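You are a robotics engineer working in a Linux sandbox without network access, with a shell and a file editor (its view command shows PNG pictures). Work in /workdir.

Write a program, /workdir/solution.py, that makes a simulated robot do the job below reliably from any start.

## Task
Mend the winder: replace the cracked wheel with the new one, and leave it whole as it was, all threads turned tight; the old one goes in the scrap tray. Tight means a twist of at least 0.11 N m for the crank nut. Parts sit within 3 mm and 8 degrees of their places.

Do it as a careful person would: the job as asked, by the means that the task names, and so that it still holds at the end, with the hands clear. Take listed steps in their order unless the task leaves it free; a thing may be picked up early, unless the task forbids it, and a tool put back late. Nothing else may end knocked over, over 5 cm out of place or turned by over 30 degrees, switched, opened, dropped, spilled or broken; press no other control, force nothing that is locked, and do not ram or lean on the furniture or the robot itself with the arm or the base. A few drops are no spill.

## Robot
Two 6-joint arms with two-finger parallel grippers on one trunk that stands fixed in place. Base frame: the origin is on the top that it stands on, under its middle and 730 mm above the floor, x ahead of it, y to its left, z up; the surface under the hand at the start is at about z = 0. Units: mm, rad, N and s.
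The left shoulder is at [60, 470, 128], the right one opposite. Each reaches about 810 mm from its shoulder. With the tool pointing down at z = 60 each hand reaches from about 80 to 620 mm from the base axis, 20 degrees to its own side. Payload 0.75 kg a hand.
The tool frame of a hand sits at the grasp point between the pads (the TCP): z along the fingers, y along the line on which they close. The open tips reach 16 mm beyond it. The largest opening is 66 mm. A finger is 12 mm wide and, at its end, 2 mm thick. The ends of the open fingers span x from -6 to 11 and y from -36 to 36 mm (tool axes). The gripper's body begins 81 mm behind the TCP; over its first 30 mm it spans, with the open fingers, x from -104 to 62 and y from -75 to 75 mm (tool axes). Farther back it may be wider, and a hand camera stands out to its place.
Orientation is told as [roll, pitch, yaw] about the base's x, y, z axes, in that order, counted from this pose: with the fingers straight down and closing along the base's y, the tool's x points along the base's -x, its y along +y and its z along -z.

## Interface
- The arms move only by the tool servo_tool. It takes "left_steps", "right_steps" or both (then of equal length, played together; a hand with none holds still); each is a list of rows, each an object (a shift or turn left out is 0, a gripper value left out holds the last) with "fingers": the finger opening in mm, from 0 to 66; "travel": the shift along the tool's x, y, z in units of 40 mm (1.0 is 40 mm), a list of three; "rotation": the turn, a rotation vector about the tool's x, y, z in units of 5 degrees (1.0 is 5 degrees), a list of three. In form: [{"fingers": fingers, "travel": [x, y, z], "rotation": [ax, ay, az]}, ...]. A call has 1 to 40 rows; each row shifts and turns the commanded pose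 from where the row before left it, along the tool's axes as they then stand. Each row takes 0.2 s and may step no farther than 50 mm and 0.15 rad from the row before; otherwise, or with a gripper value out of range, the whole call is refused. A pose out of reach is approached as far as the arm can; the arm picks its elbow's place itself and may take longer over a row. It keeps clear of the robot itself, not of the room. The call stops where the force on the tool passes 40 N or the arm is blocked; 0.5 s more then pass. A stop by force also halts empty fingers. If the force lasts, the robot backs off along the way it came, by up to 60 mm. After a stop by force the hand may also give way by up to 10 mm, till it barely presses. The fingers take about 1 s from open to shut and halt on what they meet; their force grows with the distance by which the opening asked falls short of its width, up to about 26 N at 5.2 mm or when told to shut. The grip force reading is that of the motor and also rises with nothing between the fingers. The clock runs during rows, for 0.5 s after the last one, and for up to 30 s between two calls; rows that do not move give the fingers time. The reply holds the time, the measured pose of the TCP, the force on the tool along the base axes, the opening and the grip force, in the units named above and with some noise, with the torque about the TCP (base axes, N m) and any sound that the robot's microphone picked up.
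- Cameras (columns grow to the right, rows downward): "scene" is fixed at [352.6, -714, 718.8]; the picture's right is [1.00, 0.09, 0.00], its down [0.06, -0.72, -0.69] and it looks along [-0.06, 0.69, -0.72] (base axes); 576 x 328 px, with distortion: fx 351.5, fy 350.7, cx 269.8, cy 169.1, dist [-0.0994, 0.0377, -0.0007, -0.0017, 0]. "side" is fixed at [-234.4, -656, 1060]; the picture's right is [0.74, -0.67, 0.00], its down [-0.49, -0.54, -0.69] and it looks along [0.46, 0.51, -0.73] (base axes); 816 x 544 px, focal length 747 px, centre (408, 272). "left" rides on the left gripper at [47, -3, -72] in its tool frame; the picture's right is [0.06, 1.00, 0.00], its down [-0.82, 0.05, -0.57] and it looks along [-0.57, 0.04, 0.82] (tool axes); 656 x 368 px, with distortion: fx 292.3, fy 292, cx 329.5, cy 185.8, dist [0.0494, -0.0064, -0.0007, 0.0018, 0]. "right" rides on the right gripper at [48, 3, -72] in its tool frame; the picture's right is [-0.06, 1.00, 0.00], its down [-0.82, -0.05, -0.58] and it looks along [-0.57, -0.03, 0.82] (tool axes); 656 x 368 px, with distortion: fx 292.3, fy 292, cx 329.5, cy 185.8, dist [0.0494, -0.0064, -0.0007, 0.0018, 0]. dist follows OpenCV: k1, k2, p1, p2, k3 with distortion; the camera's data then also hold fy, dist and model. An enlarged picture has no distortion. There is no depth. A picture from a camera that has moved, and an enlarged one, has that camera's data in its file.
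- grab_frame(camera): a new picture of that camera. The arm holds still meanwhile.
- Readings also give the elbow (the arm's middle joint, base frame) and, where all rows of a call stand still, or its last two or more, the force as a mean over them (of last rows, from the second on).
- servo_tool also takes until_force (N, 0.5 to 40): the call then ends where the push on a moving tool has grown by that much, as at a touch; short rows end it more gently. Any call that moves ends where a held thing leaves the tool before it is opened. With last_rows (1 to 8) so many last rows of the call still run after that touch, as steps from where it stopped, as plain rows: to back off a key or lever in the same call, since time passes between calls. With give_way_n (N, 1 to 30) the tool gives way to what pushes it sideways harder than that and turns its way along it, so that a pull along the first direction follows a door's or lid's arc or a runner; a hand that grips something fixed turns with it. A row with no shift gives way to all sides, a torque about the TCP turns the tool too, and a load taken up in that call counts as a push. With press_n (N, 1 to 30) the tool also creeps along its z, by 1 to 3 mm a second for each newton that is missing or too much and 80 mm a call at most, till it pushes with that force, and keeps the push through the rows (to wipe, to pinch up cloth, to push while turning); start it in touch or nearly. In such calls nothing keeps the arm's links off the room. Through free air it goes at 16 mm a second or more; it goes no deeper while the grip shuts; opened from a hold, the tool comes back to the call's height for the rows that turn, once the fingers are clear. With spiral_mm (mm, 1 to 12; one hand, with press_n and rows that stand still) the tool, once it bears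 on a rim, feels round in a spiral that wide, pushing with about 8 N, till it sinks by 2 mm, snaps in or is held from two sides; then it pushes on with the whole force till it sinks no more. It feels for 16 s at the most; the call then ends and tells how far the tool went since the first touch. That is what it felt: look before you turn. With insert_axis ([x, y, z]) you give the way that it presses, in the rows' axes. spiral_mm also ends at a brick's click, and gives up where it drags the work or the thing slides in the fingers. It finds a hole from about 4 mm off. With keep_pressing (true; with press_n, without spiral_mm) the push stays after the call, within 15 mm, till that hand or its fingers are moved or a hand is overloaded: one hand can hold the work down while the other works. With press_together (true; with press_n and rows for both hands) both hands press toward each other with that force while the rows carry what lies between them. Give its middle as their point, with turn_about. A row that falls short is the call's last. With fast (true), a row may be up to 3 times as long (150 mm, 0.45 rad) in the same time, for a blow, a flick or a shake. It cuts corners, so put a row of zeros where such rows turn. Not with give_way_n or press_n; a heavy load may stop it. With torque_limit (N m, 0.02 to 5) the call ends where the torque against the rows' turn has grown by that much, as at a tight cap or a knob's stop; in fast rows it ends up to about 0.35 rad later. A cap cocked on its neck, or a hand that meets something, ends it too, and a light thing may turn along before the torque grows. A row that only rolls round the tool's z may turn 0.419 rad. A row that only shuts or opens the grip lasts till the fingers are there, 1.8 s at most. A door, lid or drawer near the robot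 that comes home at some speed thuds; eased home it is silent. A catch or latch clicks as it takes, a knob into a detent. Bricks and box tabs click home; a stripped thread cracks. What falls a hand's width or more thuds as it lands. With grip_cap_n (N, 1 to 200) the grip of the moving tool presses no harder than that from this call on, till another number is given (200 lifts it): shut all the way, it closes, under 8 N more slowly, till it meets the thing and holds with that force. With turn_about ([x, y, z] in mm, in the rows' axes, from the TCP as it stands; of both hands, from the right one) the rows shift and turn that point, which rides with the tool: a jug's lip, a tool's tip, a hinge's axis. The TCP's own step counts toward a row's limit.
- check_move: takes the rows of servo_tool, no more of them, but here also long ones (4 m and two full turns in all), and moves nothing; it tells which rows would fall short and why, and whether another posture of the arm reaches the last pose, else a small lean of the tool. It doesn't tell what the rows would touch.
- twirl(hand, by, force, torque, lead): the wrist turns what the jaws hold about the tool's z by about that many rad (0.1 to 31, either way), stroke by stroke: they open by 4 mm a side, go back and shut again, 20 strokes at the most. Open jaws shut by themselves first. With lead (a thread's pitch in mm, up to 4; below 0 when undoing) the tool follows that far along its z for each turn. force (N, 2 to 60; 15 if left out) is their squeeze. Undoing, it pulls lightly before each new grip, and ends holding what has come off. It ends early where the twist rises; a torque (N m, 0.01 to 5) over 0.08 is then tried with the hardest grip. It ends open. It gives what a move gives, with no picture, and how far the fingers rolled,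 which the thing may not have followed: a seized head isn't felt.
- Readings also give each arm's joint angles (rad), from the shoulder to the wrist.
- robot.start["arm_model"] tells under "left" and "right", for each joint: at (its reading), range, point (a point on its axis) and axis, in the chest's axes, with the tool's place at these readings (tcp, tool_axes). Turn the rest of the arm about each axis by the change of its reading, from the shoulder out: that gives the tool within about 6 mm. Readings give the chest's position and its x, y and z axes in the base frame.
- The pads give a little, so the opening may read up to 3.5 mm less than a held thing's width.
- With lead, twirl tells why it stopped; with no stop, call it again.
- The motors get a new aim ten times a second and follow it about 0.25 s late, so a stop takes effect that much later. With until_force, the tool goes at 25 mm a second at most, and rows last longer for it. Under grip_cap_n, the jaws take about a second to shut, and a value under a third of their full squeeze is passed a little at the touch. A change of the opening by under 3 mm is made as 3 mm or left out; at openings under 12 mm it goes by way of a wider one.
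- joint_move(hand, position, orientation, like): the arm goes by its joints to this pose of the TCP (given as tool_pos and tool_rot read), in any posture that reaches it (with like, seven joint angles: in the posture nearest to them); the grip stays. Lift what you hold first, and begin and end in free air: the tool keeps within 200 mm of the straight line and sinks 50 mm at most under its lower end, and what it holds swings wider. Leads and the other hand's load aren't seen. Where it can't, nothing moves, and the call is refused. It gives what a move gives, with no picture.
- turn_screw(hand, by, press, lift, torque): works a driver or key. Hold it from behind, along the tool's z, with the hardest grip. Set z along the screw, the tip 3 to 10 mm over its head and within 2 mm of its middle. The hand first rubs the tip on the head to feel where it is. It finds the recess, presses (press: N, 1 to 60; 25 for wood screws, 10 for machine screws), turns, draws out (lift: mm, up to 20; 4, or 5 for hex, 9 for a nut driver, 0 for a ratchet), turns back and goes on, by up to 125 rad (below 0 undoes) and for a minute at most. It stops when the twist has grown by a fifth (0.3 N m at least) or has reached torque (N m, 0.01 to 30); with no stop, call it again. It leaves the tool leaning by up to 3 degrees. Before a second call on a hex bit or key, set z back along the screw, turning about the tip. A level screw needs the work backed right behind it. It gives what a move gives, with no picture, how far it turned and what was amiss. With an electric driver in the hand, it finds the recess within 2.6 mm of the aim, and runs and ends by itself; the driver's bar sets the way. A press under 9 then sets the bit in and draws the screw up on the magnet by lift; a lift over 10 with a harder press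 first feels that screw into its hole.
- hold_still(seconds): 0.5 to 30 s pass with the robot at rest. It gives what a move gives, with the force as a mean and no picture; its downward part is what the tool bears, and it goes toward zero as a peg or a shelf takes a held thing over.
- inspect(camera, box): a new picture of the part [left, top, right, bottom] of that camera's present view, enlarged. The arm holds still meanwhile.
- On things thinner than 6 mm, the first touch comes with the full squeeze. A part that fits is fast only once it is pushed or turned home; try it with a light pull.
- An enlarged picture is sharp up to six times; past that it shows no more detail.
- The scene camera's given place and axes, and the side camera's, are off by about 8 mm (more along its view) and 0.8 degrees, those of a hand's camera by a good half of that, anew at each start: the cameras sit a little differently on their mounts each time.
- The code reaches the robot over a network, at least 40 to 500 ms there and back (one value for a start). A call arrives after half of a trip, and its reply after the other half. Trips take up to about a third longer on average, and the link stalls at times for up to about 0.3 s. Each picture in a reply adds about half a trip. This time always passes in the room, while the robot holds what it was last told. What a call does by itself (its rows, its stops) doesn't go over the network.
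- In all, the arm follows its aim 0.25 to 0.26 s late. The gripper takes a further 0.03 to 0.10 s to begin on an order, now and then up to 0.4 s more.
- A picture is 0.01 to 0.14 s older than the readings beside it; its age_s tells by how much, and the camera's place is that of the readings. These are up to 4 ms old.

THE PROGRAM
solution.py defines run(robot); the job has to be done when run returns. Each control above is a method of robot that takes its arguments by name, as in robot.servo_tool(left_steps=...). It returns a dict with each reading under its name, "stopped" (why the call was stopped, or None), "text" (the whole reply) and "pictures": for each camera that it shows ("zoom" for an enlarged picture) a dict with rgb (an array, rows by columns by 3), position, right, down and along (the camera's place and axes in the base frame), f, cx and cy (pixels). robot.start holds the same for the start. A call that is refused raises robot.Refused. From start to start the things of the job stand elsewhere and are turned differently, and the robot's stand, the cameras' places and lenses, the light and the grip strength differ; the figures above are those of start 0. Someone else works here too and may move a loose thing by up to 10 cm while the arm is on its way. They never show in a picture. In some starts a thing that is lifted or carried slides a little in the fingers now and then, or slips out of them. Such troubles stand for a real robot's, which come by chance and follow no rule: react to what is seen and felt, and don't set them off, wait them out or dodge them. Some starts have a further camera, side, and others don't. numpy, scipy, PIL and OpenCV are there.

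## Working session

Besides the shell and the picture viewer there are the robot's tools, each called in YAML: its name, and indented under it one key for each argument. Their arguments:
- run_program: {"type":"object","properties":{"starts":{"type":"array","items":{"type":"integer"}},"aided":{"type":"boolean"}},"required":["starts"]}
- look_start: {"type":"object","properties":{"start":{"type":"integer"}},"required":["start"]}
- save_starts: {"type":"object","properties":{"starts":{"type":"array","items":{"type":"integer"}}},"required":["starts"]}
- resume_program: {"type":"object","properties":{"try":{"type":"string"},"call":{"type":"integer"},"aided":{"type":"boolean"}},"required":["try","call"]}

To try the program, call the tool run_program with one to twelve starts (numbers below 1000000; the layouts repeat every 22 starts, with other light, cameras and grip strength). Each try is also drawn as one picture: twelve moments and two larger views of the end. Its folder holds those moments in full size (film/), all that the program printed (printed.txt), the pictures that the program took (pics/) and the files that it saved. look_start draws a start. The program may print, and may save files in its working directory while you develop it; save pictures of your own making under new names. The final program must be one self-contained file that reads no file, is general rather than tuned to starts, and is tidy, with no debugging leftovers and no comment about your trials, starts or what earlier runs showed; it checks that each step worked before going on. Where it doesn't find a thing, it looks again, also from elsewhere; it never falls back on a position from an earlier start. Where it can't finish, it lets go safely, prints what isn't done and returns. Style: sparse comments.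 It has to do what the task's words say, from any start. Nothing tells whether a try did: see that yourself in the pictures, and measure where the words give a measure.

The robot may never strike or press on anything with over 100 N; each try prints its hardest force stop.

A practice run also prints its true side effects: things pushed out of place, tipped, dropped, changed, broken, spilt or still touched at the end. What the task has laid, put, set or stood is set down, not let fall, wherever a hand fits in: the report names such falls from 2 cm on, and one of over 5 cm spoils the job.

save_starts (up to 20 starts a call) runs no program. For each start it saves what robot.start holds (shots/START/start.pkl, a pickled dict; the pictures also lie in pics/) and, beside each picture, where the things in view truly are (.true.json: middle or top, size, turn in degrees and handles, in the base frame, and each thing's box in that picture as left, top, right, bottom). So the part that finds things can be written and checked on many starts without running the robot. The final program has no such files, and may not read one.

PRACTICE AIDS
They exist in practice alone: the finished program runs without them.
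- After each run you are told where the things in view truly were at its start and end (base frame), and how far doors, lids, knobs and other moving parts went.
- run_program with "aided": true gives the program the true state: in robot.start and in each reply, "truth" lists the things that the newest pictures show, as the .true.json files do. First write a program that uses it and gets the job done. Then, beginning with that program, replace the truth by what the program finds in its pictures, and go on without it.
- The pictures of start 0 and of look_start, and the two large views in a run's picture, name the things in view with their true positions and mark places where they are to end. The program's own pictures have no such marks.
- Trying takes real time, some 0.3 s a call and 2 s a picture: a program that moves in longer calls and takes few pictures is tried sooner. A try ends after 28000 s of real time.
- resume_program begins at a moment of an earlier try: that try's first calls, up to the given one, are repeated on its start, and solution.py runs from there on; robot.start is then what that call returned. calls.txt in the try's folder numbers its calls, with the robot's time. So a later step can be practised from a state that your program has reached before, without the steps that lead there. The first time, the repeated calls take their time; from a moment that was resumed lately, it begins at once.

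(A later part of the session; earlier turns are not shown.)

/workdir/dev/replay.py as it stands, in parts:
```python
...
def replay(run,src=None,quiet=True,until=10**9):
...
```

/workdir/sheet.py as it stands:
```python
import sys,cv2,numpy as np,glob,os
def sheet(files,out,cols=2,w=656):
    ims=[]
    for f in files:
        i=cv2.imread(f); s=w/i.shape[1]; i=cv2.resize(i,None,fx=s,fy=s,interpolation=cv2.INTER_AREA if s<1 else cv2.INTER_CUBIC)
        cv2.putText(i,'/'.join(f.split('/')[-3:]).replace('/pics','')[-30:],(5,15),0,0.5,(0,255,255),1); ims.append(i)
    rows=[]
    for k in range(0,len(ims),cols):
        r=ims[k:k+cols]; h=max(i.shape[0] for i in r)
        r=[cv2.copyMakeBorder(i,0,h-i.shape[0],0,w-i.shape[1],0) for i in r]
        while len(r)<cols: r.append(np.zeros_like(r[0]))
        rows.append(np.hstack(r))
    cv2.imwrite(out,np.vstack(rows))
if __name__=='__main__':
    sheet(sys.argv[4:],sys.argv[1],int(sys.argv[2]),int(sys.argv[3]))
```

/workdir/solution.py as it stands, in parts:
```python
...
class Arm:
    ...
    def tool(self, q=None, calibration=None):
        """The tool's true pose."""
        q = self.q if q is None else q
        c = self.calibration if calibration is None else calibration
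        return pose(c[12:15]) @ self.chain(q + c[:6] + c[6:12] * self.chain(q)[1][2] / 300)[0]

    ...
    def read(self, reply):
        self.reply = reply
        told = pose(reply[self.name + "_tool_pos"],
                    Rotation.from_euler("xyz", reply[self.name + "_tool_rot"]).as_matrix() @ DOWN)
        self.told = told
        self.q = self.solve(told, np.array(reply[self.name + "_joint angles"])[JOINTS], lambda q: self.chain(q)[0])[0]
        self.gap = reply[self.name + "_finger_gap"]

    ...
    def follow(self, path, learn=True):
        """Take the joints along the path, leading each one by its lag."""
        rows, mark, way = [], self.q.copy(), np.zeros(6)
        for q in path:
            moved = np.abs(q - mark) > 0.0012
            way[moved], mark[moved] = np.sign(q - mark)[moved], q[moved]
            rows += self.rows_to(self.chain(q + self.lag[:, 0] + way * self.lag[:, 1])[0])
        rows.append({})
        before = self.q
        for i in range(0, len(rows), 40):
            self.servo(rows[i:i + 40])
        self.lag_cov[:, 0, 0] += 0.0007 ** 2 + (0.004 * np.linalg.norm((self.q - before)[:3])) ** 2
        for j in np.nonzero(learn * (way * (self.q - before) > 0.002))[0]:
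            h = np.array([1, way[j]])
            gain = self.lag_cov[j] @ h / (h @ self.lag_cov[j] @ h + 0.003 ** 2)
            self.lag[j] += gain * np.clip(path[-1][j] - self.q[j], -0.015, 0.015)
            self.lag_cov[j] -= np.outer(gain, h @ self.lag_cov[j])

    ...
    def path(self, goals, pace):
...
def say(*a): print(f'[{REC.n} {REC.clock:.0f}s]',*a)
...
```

```bash
cd /workdir; cat runs/019_start0/printed.txt | cut -c1-220 | head -230
```

```text
[0 0s] ===== find the winder
[0 0s] start winder 3.3966305 365 -5 0.0
[0 0s] start tray 1.0277927 365 -300 -0.08726646259971647
[0 0s] start new wheel 2.7997627 365 245 0.0
[3 6s] see mount: n 92 share 1.00 d [-0.4  0.1 -4.8] [ 0. -0. -0.] sd [0.  0.1 0.1] [0.1 0.1 0.1]
[3 6s] mount [ 46.73  -3.31 -70.9 ] [ 47.1   -3.38 -66.15]
[6 12s] see mount: n 96 share 0.98 d [-1.8 -0.3  2.5] [ 0.  -0.1 -0.2] sd [0.1 0.1 0.1] [0.1 0.1 0.1]
[6 12s] mount [ 46.94   3.13 -71.54] [ 48.61   3.51 -74.06]
[8 16s] candidates [[1.12, 367.5, -12.5, 0.0], [0.79, 367.5, 10.0, 0.0], [0.72, 367.5, -35.0, 0.14]]
[8 16s] see winder: n 159 share 0.93 d [  0.8 -10.1   0.3] [-0.3  1.4  2.9] sd [0.2 0.3 0.5] [0.4 0.4 0.2]
[8 16s]     winder [374.7 -11.2   0. ] yaw 2.9 tip [0. 0.] | tool [372.  -40.  214.8] yaw 89.8 tip [-5.9 -7.2]
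[10 20s] see winder: n 186 share 0.95 d [ 1.7  1.  -0. ] [ 0.1  0.1 -0.1] sd [0.2 0.1 0.2] [0.1 0.1 0.1]
[10 20s]     winder [376.9 -10.8  -0. ] yaw 1.3 tip [ 0. -0.] | tool [348.2  -9.6 161.3] yaw 1.1 tip [-3.  -4.2]
[10 20s] ===== take the nut off
[13 26s] see winder: n 105 share 0.97 d [-0.2  0.1 -0.3] [0.  0.  0.1] sd [0.1 0.3 0.2] [0.3 0.2 0.3]
[13 26s]     winder [376.9 -10.8  -0. ] yaw 1.3 tip [ 0. -0.] | tool [375.3  -9.2 139.1] yaw 91.2 tip [-4.2 -5.8]
[20 35s] see nut: n 84 share 0.88 d [ 0.2 -1.  -0.3] [0.  0.2 0.2] sd [0.1 0.1 0.2] [0.2 0.3 1.4]
[20 35s]     nut [376.9 -10.9  69. ] yaw 1.3 tip [ 0. -0.] | tool [375.8 -10.8  87. ] yaw -14.2 tip [0.1 0.3]
[26 44s] grip [ 0.8  0.2 20.7] yaw -89.2 tip [-0.2 -0.1]
[30 50s] see nut: n 88 share 0.92 d [-0.7  0.1  0.1] [ 0.1 -0.1  0. ] sd [0.2 0.1 0.2] [0.3 0.3 1.2]
[30 50s]     nut [376.3 -11.1  69.8] yaw 1.3 tip [ 0. -0.] | tool [377.1 -11.6  84.2] yaw -159.8 tip [-0.   0.2]
[33 63s] grip [ 0.4 -0.4 19.5] yaw -89.0 tip [-0.1  0.2]
[37 69s] see nut: n 84 share 0.88 d [-0.1  0.1  0.1] [ 0. -0. -0.] sd [0.1 0.1 0.2] [0.2 0.2 1.2]
[37 69s]     nut [376.2 -11.   70.6] yaw 1.3 tip [ 0. -0.] | tool [375.9 -11.7  89.5] yaw -160.5 tip [0.1 0.4]
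[45 87s] grip [-1.7 -1.7 19.2] yaw -89.1 tip [0.5 0.5]
[49 94s] see nut: n 82 share 0.85 d [ 0.  -0.1  0. ] [-0. -0. -0.] sd [0.1 0.1 0.2] [0.2 0.2 1.2]
[49 94s]     nut [376.2 -11.1  71.4] yaw 1.3 tip [ 0. -0.] | tool [375.4 -11.6  91.1] yaw -160.1 tip [0.2 0.2]
[57 112s] grip [-0.1 -0.8 19.3] yaw -89.0 tip [0.  0.2]
[61 118s] see nut: n 85 share 0.89 d [ 0.1 -0.1  0.2] [-0. -0. -0.] sd [0.1 0.1 0.1] [0.2 0.2 1.2]
[61 118s]     nut [376.4 -11.2  72.4] yaw 1.3 tip [ 0. -0.] | tool [377.5 -10.   93.8] yaw -160.7 tip [-0.2 -0.4]
Could not take the nut off at this go: the right hand does not get to its place.
[73 146s] candidates [[1.12, 376.5, -7.61, 0.02], [0.76, 376.5, 14.89, 0.02], [0.76, 376.5, -30.11, 0.09]]
[73 146s] see winder: n 155 share 0.95 d [-0.6 -0.7 -0. ] [-0.1 -0.  -0. ] sd [0.1 0.3 0.4] [0.2 0.2 0.2]
[73 146s]     winder [375.9 -10.5   0. ] yaw 1.0 tip [-0.  0.] | tool [377.5 -45.5 222.3] yaw 89.7 tip [-6.1 -8.2]
[73 146s] ===== take the nut off
[76 150s] see winder: n 104 share 0.96 d [0.5 0.4 0.2] [-0. -0. -0.] sd [0.1 0.3 0.2] [0.2 0.2 0.3]
[76 150s]     winder [376.4  -9.9   0. ] yaw 0.9 tip [-0.  0.] | tool [376.3 -10.3 135.6] yaw 90.8 tip [-4.  -5.7]
[83 159s] see nut: n 86 share 0.90 d [ 0.3 -1.3 -0.5] [-0.   0.1 -0. ] sd [0.1 0.1 0.2] [0.2 0.2 1.1]
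[83 159s]     nut [376.4 -10.4  72.3] yaw 0.9 tip [ 0. -0.] | tool [374.9  -9.8  91.6] yaw -14.1 tip [0.2 0.3]
[86 164s] grip [-0.5  0.1 18.6] yaw -88.7 tip [-0.1 -0. ]
[90 171s] see nut: n 88 share 0.92 d [-0.3  0.3  0.2] [ 0.1 -0.   0. ] sd [0.1 0.1 0.2] [0.2 0.2 1.1]
[90 171s]     nut [376.2 -10.3  73.1] yaw 0.9 tip [ 0. -0.] | tool [377.1 -11.2  89.8] yaw -159.4 tip [0.2 0.4]
[93 184s] grip [ 0.1 -0.7 21.1] yaw -88.8 tip [0.1 0.2]
[97 190s] see nut: n 88 share 0.92 d [-0.1 -0.  -0.2] [-0.  0.  0.] sd [0.1 0.1 0.2] [0.2 0.2 1.1]
[97 190s]     nut [376.2 -10.4  73.7] yaw 0.9 tip [ 0. -0.] | tool [375.9 -10.   94.7] yaw -160.4 tip [-0.  0.]
[105 208s] grip [ 0.6 -0.1 23.2] yaw -88.8 tip [-0.2  0.1]
[109 215s] see nut: n 83 share 0.86 d [-0.1 -0.2  0. ] [-0.  0.  0.] sd [0.1 0.1 0.2] [0.2 0.2 1.1]
[109 215s]     nut [376.1 -10.6  74.5] yaw 0.9 tip [ 0. -0.] | tool [376.3 -11.7  98.2] yaw -159.8 tip [-0.3  0.1]
[114 229s] grip [-0.3  0.5 20.6] yaw -88.7 tip [ 0.1 -0.2]
[117 236s] pull 2.9 [-1.0, -1.8, -2.0]
[118 237s] pull 3.0 [-1.4, -2.8, -1.3]
[122 244s] see held nut: n 72 share 0.87 d [ 0.1 -0.1  0.4] [ 0.3  0.4 -0. ] sd [0.3 0.1 0.3] [0.4 0.5 1.7]
[122 244s]     grip [-0.2  0.2 20.9] yaw 0.0 tip [-0.4  0.3]
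[126 250s] set down [ 230.3 -150.6    1.1] yaw -166.3 tip [-0.1 -0.2] 8.7
[128 254s] ===== take the crank off
[131 262s] candidates [[1.3, 371.15, -9.3, 0.02], [1.01, 371.15, -31.8, 0.02], [0.91, 348.65, -19.3, 0.37]]
[131 262s] see winder: n 278 share 0.98 d [-6.6  2.5 -0.9] [0.1 1.2 1.5] sd [0.1 0.3 0.4] [0.2 0.1 0.1]
[131 262s]     winder [375.9  -8.9   0. ] yaw 1.4 tip [-0.  0.] | tool [379.7  26.9 214.8] yaw -91.2 tip [-7.8 10.5]
[133 267s] see winder: n 183 share 0.95 d [0.3 1.8 0.4] [ 0.1 -0.3 -0.2] sd [0.2 0.1 0.2] [0.1 0.1 0.1]
[133 267s]     winder [375.9  -8.6   0. ] yaw 0.2 tip [-0.  0.] | tool [349.9 -11.4 159.7] yaw 0.9 tip [-5.1  9.1]
[136 273s] see crank: n 81 share 0.93 d [-0.3  1.1  0.5] [-2.4  1.5 -4.9] sd [0.1 0.2 0.5] [0.6 0.3 0.1]
[136 273s]     crank [376.3  -9.1  58.4] yaw -4.4 tip [1.5 2.3] | tool [376.1   2.1 125.6] yaw 90.3 tip [-0.4 11.9]
[139 278s] pick [ 0.13 -0.48 -0.08  0.    0.    0.  ]
[143 286s] see held crank: n 85 share 0.89 d [ 0.2 -0.2  0.3] [-2.5 -0.5  0.8] sd [0.1 0.1 0.4] [0.4 0.3 0.1]
[143 286s]     grip [ 0.1 13.4 17.2] yaw 89.1 tip [0.7 9.5]
[145 290s] set down [201.3 148.1   0.1] yaw -24.3 tip [-0.3  0.2] 3.9
[147 293s] ===== take the cracked wheel off
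[150 302s] candidates [[0.63, 385.0, -292.5, -0.09], [0.56, 362.5, -295.0, 0.12], [0.55, 407.5, -292.5, -0.02]]
[150 302s] see tray: n 44 share 1.00 d [ 9.7 15.8  1.2] [ 0.1 -0.1  5.6] sd [0.3 0.6 0.5] [0.2 0.3 0.4]
[150 302s]     tray [ 375.2 -285.5    8. ] yaw 0.5 tip [ 0. -0.] | tool [ 367.5 -333.3  169.6] yaw 89.6 tip [0.4 0.6]
[153 308s] see cracked wheel: n 101 share 0.91 d [ 0.7 -1.7 -0.3] [-0.7  0.5  0.1] sd [0.2 0.1 0.2] [0.3 0.3 5.8]
[153 308s]     cracked wheel [376.4 -10.2  29.9] yaw 0.4 tip [0.5 0.7] | tool [370.7  -6.  102.3] yaw 1.0 tip [-16.4  -0.1]
[167 325s] pick [ 2.46  0.43 -0.03  0.    0.   -0.  ]
[169 330s] ===== put the cracked wheel in the tray
[173 338s] see tray: n 11 share 0.61 d [0.1 3.2 0.4] [ 0.1 -0.1  0.2] sd [4.4 1.1 1.4] [0.4 0.3 0.6]
Could not put the cracked wheel in the tray at this go: the tray is not where it stood.
   [175] servo_tool > None right hand out of reach, approached as far as the arm can: row 10 (row 10: the arm would meet the robot's body; short by 8.0 mm and 0.0 rad)
Could not recover: the right arm was stopped: out of reach.
[175 344s] ===== put the cracked wheel in the tray
[179 349s] see tray: n 11 share 0.58 d [0.1 3.1 0.2] [ 0.  -0.   0.3] sd [5.9 1.1 1.4] [0.4 0.3 0.6]
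Could not put the cracked wheel in the tray at this go: the tray is not where it stood.
   [181] servo_tool > None right hand out of reach, approached as far as the arm can: row 10 (row 10: the arm would meet the robot's body; short by 8.0 mm and 0.0 rad)
Could not recover: the right arm was stopped: out of reach.
[181 354s] ===== put the cracked wheel in the tray
[185 359s] see tray: n 11 share 0.58 d [0.  2.3 0.1] [ 0.  -0.   0.1] sd [7.2 1.1 1.4] [0.4 0.3 0.6]
Could not put the cracked wheel in the tray at this go: the tray is not where it stood.
   [187] servo_tool > None right hand out of reach, approached as far as the arm can: row 10 (row 10: the arm would meet the robot's body; short by 8.0 mm and 0.0 rad)
Could not recover: the right arm was stopped: out of reach.
[187 365s] ===== put the cracked wheel in the tray
[191 370s] see tray: n 11 share 0.55 d [0.  3.  0.1] [ 0.  -0.   0.1] sd [8.2 1.1 1.4] [0.4 0.3 0.6]
Could not put the cracked wheel in the tray at this go: the tray is not where it stood.
   [193] servo_tool > None right hand out of reach, approached as far as the arm can: row 10 (row 10: the arm would meet the robot's body; short by 8.0 mm and 0.0 rad)
Could not recover: the right arm was stopped: out of reach.
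[193 376s] ===== put the cracked wheel in the tray
[197 381s] see tray: n 11 share 0.55 d [0.  2.8 0.1] [ 0.  -0.   0.1] sd [9.1 1.1 1.4] [0.4 0.3 0.6]
Could not put the cracked wheel in the tray at this go: the tray is not where it stood.
   [199] servo_tool > None right hand out of reach, approached as far as the arm can: row 10 (row 10: the arm would meet the robot's body; short by 8.0 mm and 0.0 rad)
Could not recover: the right arm was stopped: out of reach.
   [202] servo_tool > None right hand out of reach, approached as far as the arm can: row 1 (row 1: the arm would meet the robot's body; short by 21.0 mm and 0.017 rad)
Could not bring the hands to rest: the right arm was stopped: out of reach.
Not done: put the cracked wheel in the tray; fit the new wheel; fit the crank; start the nut on its thread; tighten the nut.
[202 390s] cpu 12
```

View /workdir/runs/019_start0/film.png

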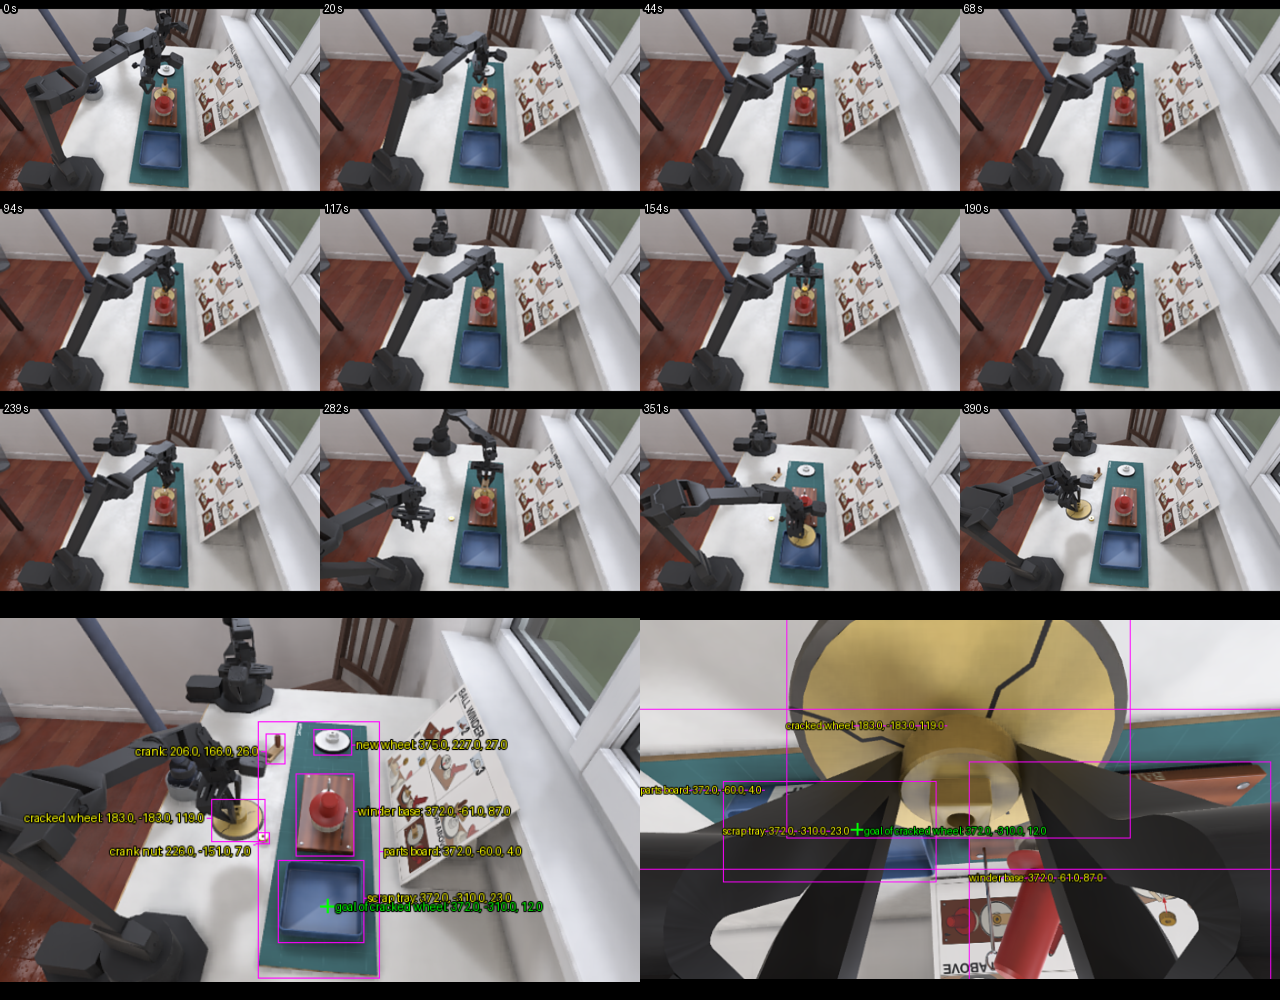

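```bash
cd /workdir; ls runs/019_start0/ov | tr '\n' ' '; python3 sheet.py pics/a.png 2 800 runs/019_start0/ov/150_tray.jpg runs/019_start0/ov/173_tray.jpg; cat dev/replay.py | head -60; cat dev/mkstate.py
```

```text
003_mount.jpg 006_mount.jpg 008_winder.jpg 010_winder.jpg 013_winder.jpg 020_nut.jpg 030_nut.jpg 037_nut.jpg 049_nut.jpg 061_nut.jpg 073_winder.jpg 076_winder.jpg 083_nut.jpg 090_nut.jpg 097_nut.jpg 109_nut.jpg 122_held_nut.jpg 131_winder.jpg 133_winder.jpg 136_crank.jpg 143_held_crank.jpg 150_tray.jpg 153_cracked_wheel.jpg 173_tray.jpg 179_tray.jpg 185_tray.jpg 191_tray.jpg 197_tray.jpg """Offline replay: exec a run's own solution.py against its recorded replies; keeps (n, view, camera pose in winder frame)."""
import pickle, cv2, numpy as np, os, sys, io, contextlib
class Stop(BaseException): pass
def load(run):
    st,log=pickle.load(open(f'{run}/rec.pkl','rb'))
    for name,k,r in log:
        for p in r.get('pictures',{}).values():
            if p['rgb'].ndim<3: p['rgb']=cv2.imdecode(p['rgb'],1)
    return st,log
def replay(run,src=None,quiet=True,until=10**9):
    st,log=load(run)
    class Fake:
        start=st; Refused=type('Refused',(Exception,),{}); i=0
        def __getattr__(s,name):
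            def call(**k):
                if s.i>=len(log) or g['REC'].n>=until:
                    for a,c in g.get('CMD',[]): a.command=c
                    raise Stop('end')
                g['CMD']=[(a,a.command) for a in getattr(g.get('JOB'),'arms',[])]
                n,kk,r=log[s.i]; s.i+=1
                if n!=name: raise Stop(f'call {s.i}: {name} vs {n}')
                if 'refused' in r: raise s.Refused(r['refused'])
                return r
            return call
    g={'__name__':'sol'}
    cwd=os.getcwd(); code=open(src or f'{run}/solution.py').read()
    os.makedirs('/tmp/rp',exist_ok=True); os.chdir('/tmp/rp')
    exec(code,g)
    shots={}
    oc=g['World'].observe
    def obs(self,arm,view,thing,*a,**k):
        ok=oc(self,arm,view,thing,*a,**k)
        shots[g['REC'].n]=dict(view=view,cam=arm.camera(),tool=arm.tool(),gap=arm.gap,poses={t.name:t.pose for t in self.things})
        return ok
    g['World'].observe=obs
    op=g['Arm'].picture
    def pic(arm,*a,**k):
        v=op(arm,*a,**k); W=g.get('WORLD')
        shots[g['REC'].n]=dict(view=v,cam=arm.camera(),tool=arm.tool(),gap=arm.gap,poses={t.name:t.pose for t in W.things} if W else {})
        return v
    g['Arm'].picture=pic
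    oi=g['World'].__init__
    def init(self,*a): oi(self,*a); g['WORLD']=self
    g['World'].__init__=init
    g['pickle']=type('P',(),dict(dump=staticmethod(lambda *a:None),dumps=staticmethod(pickle.dumps),loads=staticmethod(pickle.loads),load=staticmethod(pickle.load)))
    oj=g['Job'].__init__
    def jinit(self,*a): g['JOB']=self; oj(self,*a)
    g['Job'].__init__=jinit
    try:
        with contextlib.redirect_stdout(io.StringIO()) if quiet else contextlib.nullcontext(): g['run'](Fake())
    except Stop as e:
        if str(e)!='end': print('replay:',e)
    os.chdir(cwd)
    return g,shots
def rect(g,shot,at,half,step=0.06,grid=5):
    v=shot['view']; line=np.arange(-half,half,step)
    P=np.stack([*np.meshgrid(line,-line),np.zeros((len(line),)*2)],-1)
    px=v.project(g['apply'](g['inv'](shot['cam'])@at,P))
    im=g['sample'](v.rgb,px)[...,::-1].astype(np.uint8).copy()
    for k in np.arange(-(half//grid)*grid,half,grid):
"""mkstate.py RUN N: state of the job just before call N+1 -> dev/state.py"""
import sys,zlib,base64,gc
sys.path.insert(0,'/workdir/dev')
from replay import *
run,N=sys.argv[1],int(sys.argv[2])
g,_=replay(run,until=N)
job=g['JOB']
items=job.arms+job.world.things
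def plain(v):
    if any(v is x for x in items): return ('@',v.name)
    if isinstance(v,dict): return {plain(k):plain(x) for k,x in v.items()}
    if isinstance(v,(list,tuple)): return type(v)(plain(x) for x in v)
    if v is None or isinstance(v,(np.ndarray,np.generic,int,float,str,bool)): return v
    raise TypeError
def fields(o,skip=()):
    d={}
    for k,v in o.__dict__.items():
        if k in skip: continue
        try: d[k]=plain(v)
        except TypeError: pass
    return d
st=dict(pickle.loads(zlib.decompress(base64.b64decode(g['STATE'])))['start'] if g.get('STATE') else load(run)[0])
st['pictures']={c:dict(p,rgb=np.zeros_like(p['rgb'])) for c,p in st['pictures'].items()}
for x in job.arms: x.reply={k:v for k,v in x.reply.items() if k!='pictures'}
S=dict(start=st,n=N,items={x.name:fields(x,('patterns','yaws')) for x in items},job=fields(job,('arms',)),cov=job.world.cov,slots={x.name:job.world.slot[x] for x in items})
open('/workdir/dev/state.py','w').write('STATE='+repr(base64.b64encode(zlib.compress(pickle.dumps(S))))+'\n')
print('state at',g['REC'].n,list(S['job']))
```

View /workdir/pics/a.png

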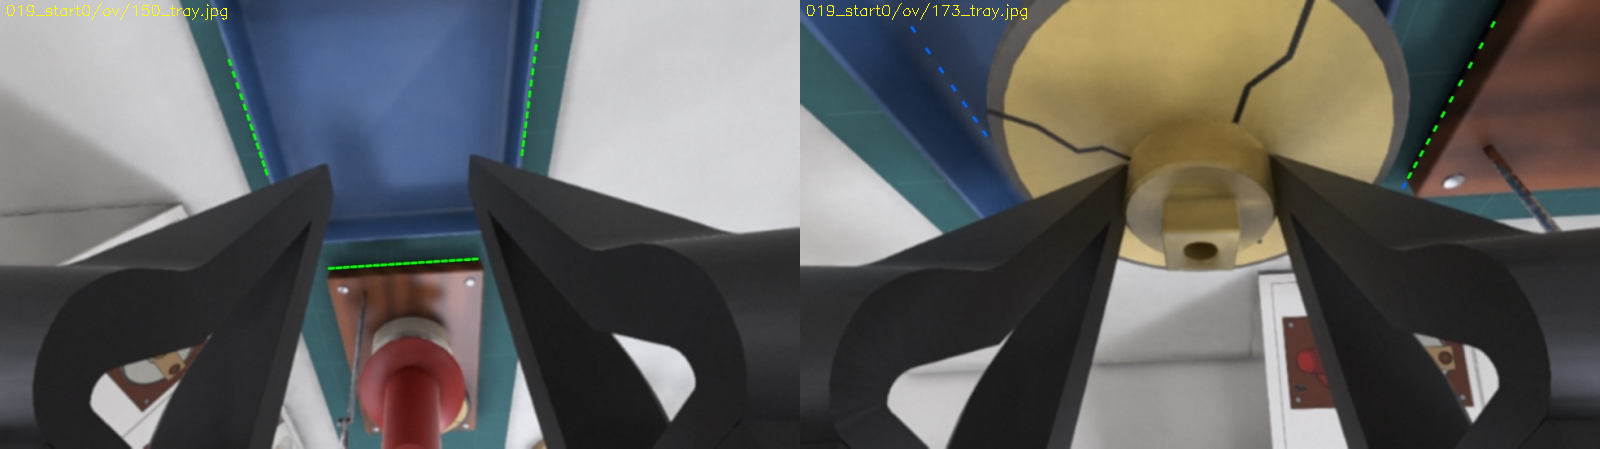

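```bash
cd /workdir; cat > dev/t13.py <<'E'
import sys; sys.path.insert(0,'/workdir/dev')
from replay import *
run=sys.argv[1]; lo,hi=int(sys.argv[2]),int(sys.argv[3])
code=open(f'{run}/solution.py').read()
code=code.replace("        self.lag_cov[:, 0, 0] += 0.0007 ** 2","        say('F', 'move',((path[-1]-before)*1e3).round(0),'way',way.astype(int),'miss',((path[-1]-self.q)*1e3).round(1),'lag',(self.lag[:,0]*1e3).round(0),(self.lag[:,1]*1e3).round(1),'xyz',(self.tool(path[-1])[:3,3]-self.tool()[:3,3]).round(1))\n        self.lag_cov[:, 0, 0] += 0.0007 ** 2")
open('/tmp/s.py','w').write(code)
import io,contextlib
b=io.StringIO()
with contextlib.redirect_stdout(b): replay(run,'/tmp/s.py',quiet=False,until=hi)
for l in b.getvalue().split('\n'):
    if l.startswith('[') and int(l[1:].split()[0])>=lo: print(l[:260])
E
python3 dev/t13.py runs/019_start0 8 72 | grep -v 'see \|candid' | sed 's/\. / /g; s/  */ /g'
```

```text
[8 16s] winder [374.7 -11.2 0 ] yaw 2.9 tip [0 0.] | tool [372 -40 214.8] yaw 89.8 tip [-5.9 -7.2]
[9 20s] F move [ 59 103 0 10 -20 1577.] way [ 1 1 -1 1 -1 1] miss [ -5.8 2.5 -0.6 1.6 7.1 -11.3] lag [ 6 -27 -5 -6 -6 7.] [ 4.3 12.3 5.4 4.4 4.4 5.8] xyz [ 1.7 -2.5 -1.3]
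[10 20s] winder [376.9 -10.8 -0 ] yaw 1.3 tip [ 0 -0.] | tool [348.2 -9.6 161.3] yaw 1.1 tip [-3 -4.2]
[10 20s] ===== take the nut off
[12 26s] F move [ -48 37 22 7 -88 -1622.] way [-1 -1 1 1 -1 -1] miss [-5.3 1.8 9.2 2.8 -6.4 -5.6] lag [ 3 -25 -5 -5 -2 1.] [ 3.5 12.3 5.4 4.4 3.4 4 ] xyz [ 1.7 -1.7 -3.8]
[13 26s] winder [376.9 -10.8 -0 ] yaw 1.3 tip [ 0 -0.] | tool [375.3 -9.2 139.1] yaw 91.2 tip [-4.2 -5.8]
[14 28s] F move [ -5 137 -152 3 140 -7.] way [-1 1 -1 1 1 -1] miss [ -2.3 9.9 -25.3 1.8 12.4 0 ] lag [ 1 -25 -1 -4 -4 -0.] [ 4 12.3 6.7 4.4 4 4.5] xyz [1.9 1.1 2.1]
[15 29s] F move [ -2 10 -25 2 12 -0.] way [-1 1 -1 1 1 0] miss [ -2 6.7 -18.2 2.2 6.2 -1.9] lag [ 0 -21 -6 -4 -1 -0.] [ 4.2 12.3 8.2 4.4 5.4 4.5] xyz [1.7 1.2 1.7]
[16 30s] F move [ -2 7 -18 2 6 -2.] way [-1 1 -1 1 1 -1] miss [-2 3.3 -9.8 2.2 1.2 -1.9] lag [ 0 -19 -10 -4 1 -0.] [ 4.2 12.4 9.2 4.4 5.9 4.5] xyz [1.4 0.8 1.1]
[17 31s] F move [ -2 3 -10 2 1 -2.] way [-1 1 -1 1 1 -1] miss [-2.3 0.4 -5.7 3.7 1.3 -1.2] lag [ 0 -18 -12 -4 1 -0.] [ 4.2 12.4 9.7 4.4 6 4.5] xyz [0.9 0.3 1.5]
[18 33s] F move [ -2 -2 63 4 -65 -1.] way [-1 -1 1 1 -1 0] miss [-2.1 -0.3 3 4.1 1 0.3] lag [ 0 -18 -14 -4 1 -0.] [ 4.2 12.4 9.9 4.4 6 4.5] xyz [-0.2 -0.8 -0.7]
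[20 35s] nut [376.9 -10.9 69 ] yaw 1.3 tip [ 0 -0.] | tool [375.8 -10.8 87 ] yaw -14.2 tip [0.1 0.3]
[21 38s] F move [ -2 -4 1 2 -3 1284.] way [-1 -1 0 1 -1 1] miss [-2.1 -4.3 6.7 1.4 -1.5 -2.1] lag [ 0 -19 -13 -4 1 -0.] [ 4.2 12.4 10.3 4.4 5.9 4.5] xyz [ 0.2 -1.3 0.4]
[22 40s] F move [-2 -4 7 1 -1 -2.] way [-1 -1 1 1 -1 -1] miss [-1.4 -1.9 -5.1 2 7.2 -1.2] lag [ 0 -19 -13 -4 1 -1.] [ 4.2 12.4 10.3 4.4 5.9 4.3] xyz [ 0.1 -0.5 2.6]
[23 41s] F move [-1 -2 -5 2 7 -1.] way [-1 -1 -1 1 1 0] miss [ 0.4 -3.6 16.6 1.3 -13.6 0.1] lag [ 0 -19 -14 -4 3 -1.] [ 4.2 12.7 9.8 4.4 5.4 4.3] xyz [-0.7 -0.2 -3 ]
[24 42s] F move [ 0 -4 17 1 -14 0.] way [ 0 -1 1 1 -1 0] miss [ 0.3 -1.7 -11.2 1.5 13.8 0.6] lag [ 0 -19 -11 -4 0 -1.] [ 4.2 12.7 8.9 4.4 4.4 4.3] xyz [-0.6 -0 4.3]
[25 43s] F move [ 0 -2 -11 1 14 1.] way [ 0 -1 -1 1 1 0] miss [ 0.1 -0.7 12.9 1.5 -11.4 -0.1] lag [ 0 -19 -13 -4 3 -1.] [ 4.2 12.7 8.1 4.4 3.6 4.3] xyz [-0.5 -0.1 -3.5]
[26 44s] F move [ 0 -1 13 1 -11 -0.] way [ 0 0 1 1 -1 0] miss [0.2 0.6 1.4 1.8 1.8 0.3] lag [ 0 -19 -11 -4 1 -1.] [ 4.2 12.7 7.3 4.4 2.9 4.3] xyz [-0.8 -0.3 -0.7]
[26 44s] grip [ 0.8 0.2 20.7] yaw -89.2 tip [-0.2 -0.1]
[30 50s] nut [376.3 -11.1 69.8] yaw 1.3 tip [ 0 -0.] | tool [377.1 -11.6 84.2] yaw -159.8 tip [-0 0.2]
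[32 62s] F move [ 1 -5 -9 3 11 5028.] way [ 0 -1 -1 1 1 1] miss [-0.2 0.4 8 4.6 0.1 6.1] lag [ 0 -19 -10 -4 1 -1.] [ 4.2 12.7 7.4 4.4 2.8 4.3] xyz [-1.6 -0.9 -2.6]
[33 63s] F move [-0 0 8 5 0 6.] way [0 0 1 1 0 1] miss [ 0 -1.7 1.4 2.7 -1.6 2.4] lag [ 0 -19 -9 -4 1 1.] [ 4.2 12.7 7 4.4 2.8 4.7] xyz [-0.4 0.4 0.5]
[33 63s] grip [ 0.4 -0.4 19.5] yaw -89.0 tip [-0.1 0.2]
[37 69s] nut [376.2 -11 70.6] yaw 1.3 tip [ 0 -0.] | tool [375.9 -11.7 89.5] yaw -160.5 tip [0.1 0.4]
[39 81s] F move [ -1 -4 3 4 -6 5013.] way [ 0 -1 1 1 -1 1] miss [ -0.1 0.5 -20.5 1.9 13.6 1 ] lag [ 0 -19 -8 -4 1 2.] [ 4.2 12.7 7 4.4 2.8 4.8] xyz [0.6 1.4 5.9]
[40 82s] F move [ -0 1 -21 2 14 1.] way [ 0 0 -1 1 1 0] miss [ -0.2 1.4 -21.1 1.9 13.3 1 ] lag [ 0 -19 -11 -3 4 2.] [ 4.2 12.6 6.4 4.4 2.1 4.8] xyz [0.7 1.5 5.6]
[41 83s] F move [ -0 1 -21 2 13 1.] way [ 0 1 -1 1 1 0] miss [ -0.6 -0.1 -12.3 3.1 4.5 0.3] lag [ 0 -19 -11 -3 4 2.] [ 4.2 12.6 6.4 4.4 2.1 4.8] xyz [0.7 1.5 3.8]
[42 84s] F move [ -1 -0 -12 3 4 0.] way [ 0 0 -1 1 1 0] miss [ -0.5 2.4 -12.1 1.4 12 -0.3] lag [ 0 -19 -14 -3 5 2.] [ 4.2 12.6 7 4.4 2.4 4.8] xyz [ 0 -0 2.3]
[43 85s] F move [ -1 2 -12 1 12 -0.] way [ 0 1 -1 1 1 0] miss [-0.6 -0.3 -6.4 -1.6 1.4 -0.6] lag [ 0 -19 -14 -3 5 2.] [ 4.2 12.6 7 4.4 2.4 4.8] xyz [1.1 0.5 2.1]
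[44 86s] F move [-1 -0 -6 -2 1 -1.] way [ 0 0 -1 -1 1 0] miss [-0.9 -2.7 2 7.8 2.9 -1 ] lag [ 0 -19 -16 -4 6 2.] [ 4.2 12.6 7.3 4.4 2.4 4.8] xyz [-1.4 -0.1 0.9]
[45 87s] F move [-1 -3 2 8 3 -1.] way [ 0 -1 1 1 1 0] miss [-0.1 -0.3 -2.2 -1.5 -9.3 1.6] lag [ 0 -19 -15 -1 6 2.] [ 4.2 12.6 7.2 2.9 2.4 4.8] xyz [1.6 1.7 0.8]
[45 87s] grip [-1.7 -1.7 19.2] yaw -89.1 tip [0.5 0.5]
[49 94s] nut [376.2 -11.1 71.4] yaw 1.3 tip [ 0 -0.] | tool [375.4 -11.6 91.1] yaw -160.1 tip [0.2 0.2]
[51 105s] F move [ -1 0 -2 -0 -2 5021.] way [ 0 1 -1 0 -1 1] miss [-0.3 -8.8 6.6 2.7 -3.7 8.8] lag [ 0 -19 -16 -1 3 2.] [ 4.2 12.6 7.1 2.8 2.2 4.8] xyz [-0.5 0 3 ]
[52 106s] F move [-0 -9 7 3 -4 9.] way [ 0 -1 1 1 -1 1] miss [-0.6 -1.7 -6.4 2 4.5 -2.4] lag [ 0 -21 -15 -1 3 5.] [ 4.2 12 6.9 2.8 2.2 5 ] xyz [0.2 0.4 2.8]
[53 107s] F move [-1 -2 -6 2 5 -2.] way [ 0 -1 -1 1 1 -1] miss [-0.1 0.8 5.7 0.9 -0.7 -1.9] lag [ 0 -22 -16 -1 5 5.] [ 4.2 12.1 6.6 2.8 1.9 4.9] xyz [-0.7 -0.8 -2.2]
[54 108s] F move [-0 1 6 1 -1 -2.] way [ 0 0 1 0 0 -1] miss [ -0.5 -0.6 -17.7 2 0.4 2.6] lag [ 0 -21 -15 -1 4 5.] [ 4.2 12.1 6.5 2.8 1.9 4.9] xyz [1.9 3 5.6]
[55 110s] F move [ -0 -1 -18 2 0 3.] way [ 0 0 -1 1 0 1] miss [ 0.4 0.1 -4.4 0.6 -0.7 3.5] lag [ 0 -21 -18 -1 4 6.] [ 4.2 12.1 5.9 2.8 1.9 4.6] xyz [0.3 1 1.3]
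[56 111s] F move [ 0 0 -4 1 -1 3.] way [ 0 0 -1 0 0 1] miss [-0.2 0.8 -4.9 2.1 0.5 3 ] lag [ 0 -21 -19 -1 4 6.] [ 4.2 12.1 6 2.8 1.9 4.6] xyz [0.2 0.9 1 ]
[57 112s] F move [-0 1 -5 2 0 3.] way [ 0 0 -1 1 0 1] miss [ 0.1 0.8 -4 1.6 0.2 3.3] lag [ 0 -21 -19 -1 4 6.] [ 4.2 12.1 6 2.8 1.9 4.6] xyz [0.1 0.8 0.8]
[57 112s] grip [-0.1 -0.8 19.3] yaw -89.0 tip [0 0.2]
[61 118s] nut [376.4 -11.2 72.4] yaw 1.3 tip [ 0 -0.] | tool [377.5 -10 93.8] yaw -160.7 tip [-0.2 -0.4]
[63 130s] F move [ 0 -1 7 1 2 5011.] way [0 0 1 1 1 1] miss [ 0.1 -0.7 16.1 -3.7 -18.3 2.4] lag [ 0 -21 -19 -1 4 6.] [ 4.2 12.1 6 2.8 1.9 4.6] xyz [ 0.9 -0 -4.4]
[64 131s] F move [ 0 -1 16 -4 -18 2.] way [ 0 0 1 -1 -1 1] miss [ 0.3 0 17.9 5.8 -12 0.8] lag [ 0 -21 -19 -3 -1 6.] [ 4.2 12.1 6 2.6 1.6 4.7] xyz [-1.7 -0.2 -5.4]
[65 132s] F move [ 0 0 18 6 -12 1.] way [ 0 0 1 1 -1 0] miss [ -0.4 -2.7 23.7 4.7 -12 0.1] lag [ 0 -21 -19 -1 -4 6.] [ 4.2 12.1 6 1.9 2.2 4.7] xyz [-1.8 -1.4 -5.6]
[66 133s] F move [ -0 -3 24 5 -12 0.] way [ 0 -1 1 1 -1 0] miss [ 0.2 -2.5 32.2 1.9 -20.5 0.5] lag [ 0 -21 -19 -1 -4 6.] [ 4.2 12.1 6 1.9 2.2 4.7] xyz [-1.6 -1.5 -8.3]
[67 134s] F move [ 0 -2 32 2 -20 1.] way [ 0 -1 1 1 -1 0] miss [ 0.4 -1.9 25.4 -0.3 -8.3 -1 ] lag [ 0 -21 -19 -0 -4 6.] [ 4.2 12.1 6 2 2.2 4.7] xyz [-2 -2.6 -6.6]
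[68 135s] F move [ 0 -2 25 -0 -8 -1.] way [ 0 -1 1 0 -1 0] miss [ 0.4 -2.3 21.8 -1 -3.5 -1 ] lag [ 0 -21 -13 -0 -7 6.] [ 4.2 12.1 6.4 2 2.4 4.7] xyz [-2 -2.9 -5.3]
[69 136s] F move [ 0 -2 22 -1 -4 -1.] way [ 0 -1 1 0 -1 0] miss [ 0.6 -0.7 18.7 -0.7 -5.5 -0.8] lag [ 0 -21 -9 -0 -7 6.] [ 4.2 12.1 6.7 2 2.5 4.7] xyz [-1.6 -2 -5.2]
[71 139s] F move [ -0 -130 93 0 -84 -0.] way [ 0 -1 1 0 -1 0] miss [ 0.5 -7 1.7 1.7 1.8 0.5] lag [ 0 -21 -5 -0 -7 6.] [ 4.2 12.1 6.9 2 2.5 4.7] xyz [-0.9 -0.3 3.3]
[72 146s] F move [ -36 -166 16 0 100 -3141.] way [-1 -1 -1 0 1 -1] miss [ 1.7 -4.8 16.1 0.6 -12.4 -1.7] lag [ 0 -25 -5 -0 -7 6.] [ 4.2 12.2 6.9 2 2.5 4.7] xyz [-1 0.4 -2.3]
[72 146s] cpu 3
```

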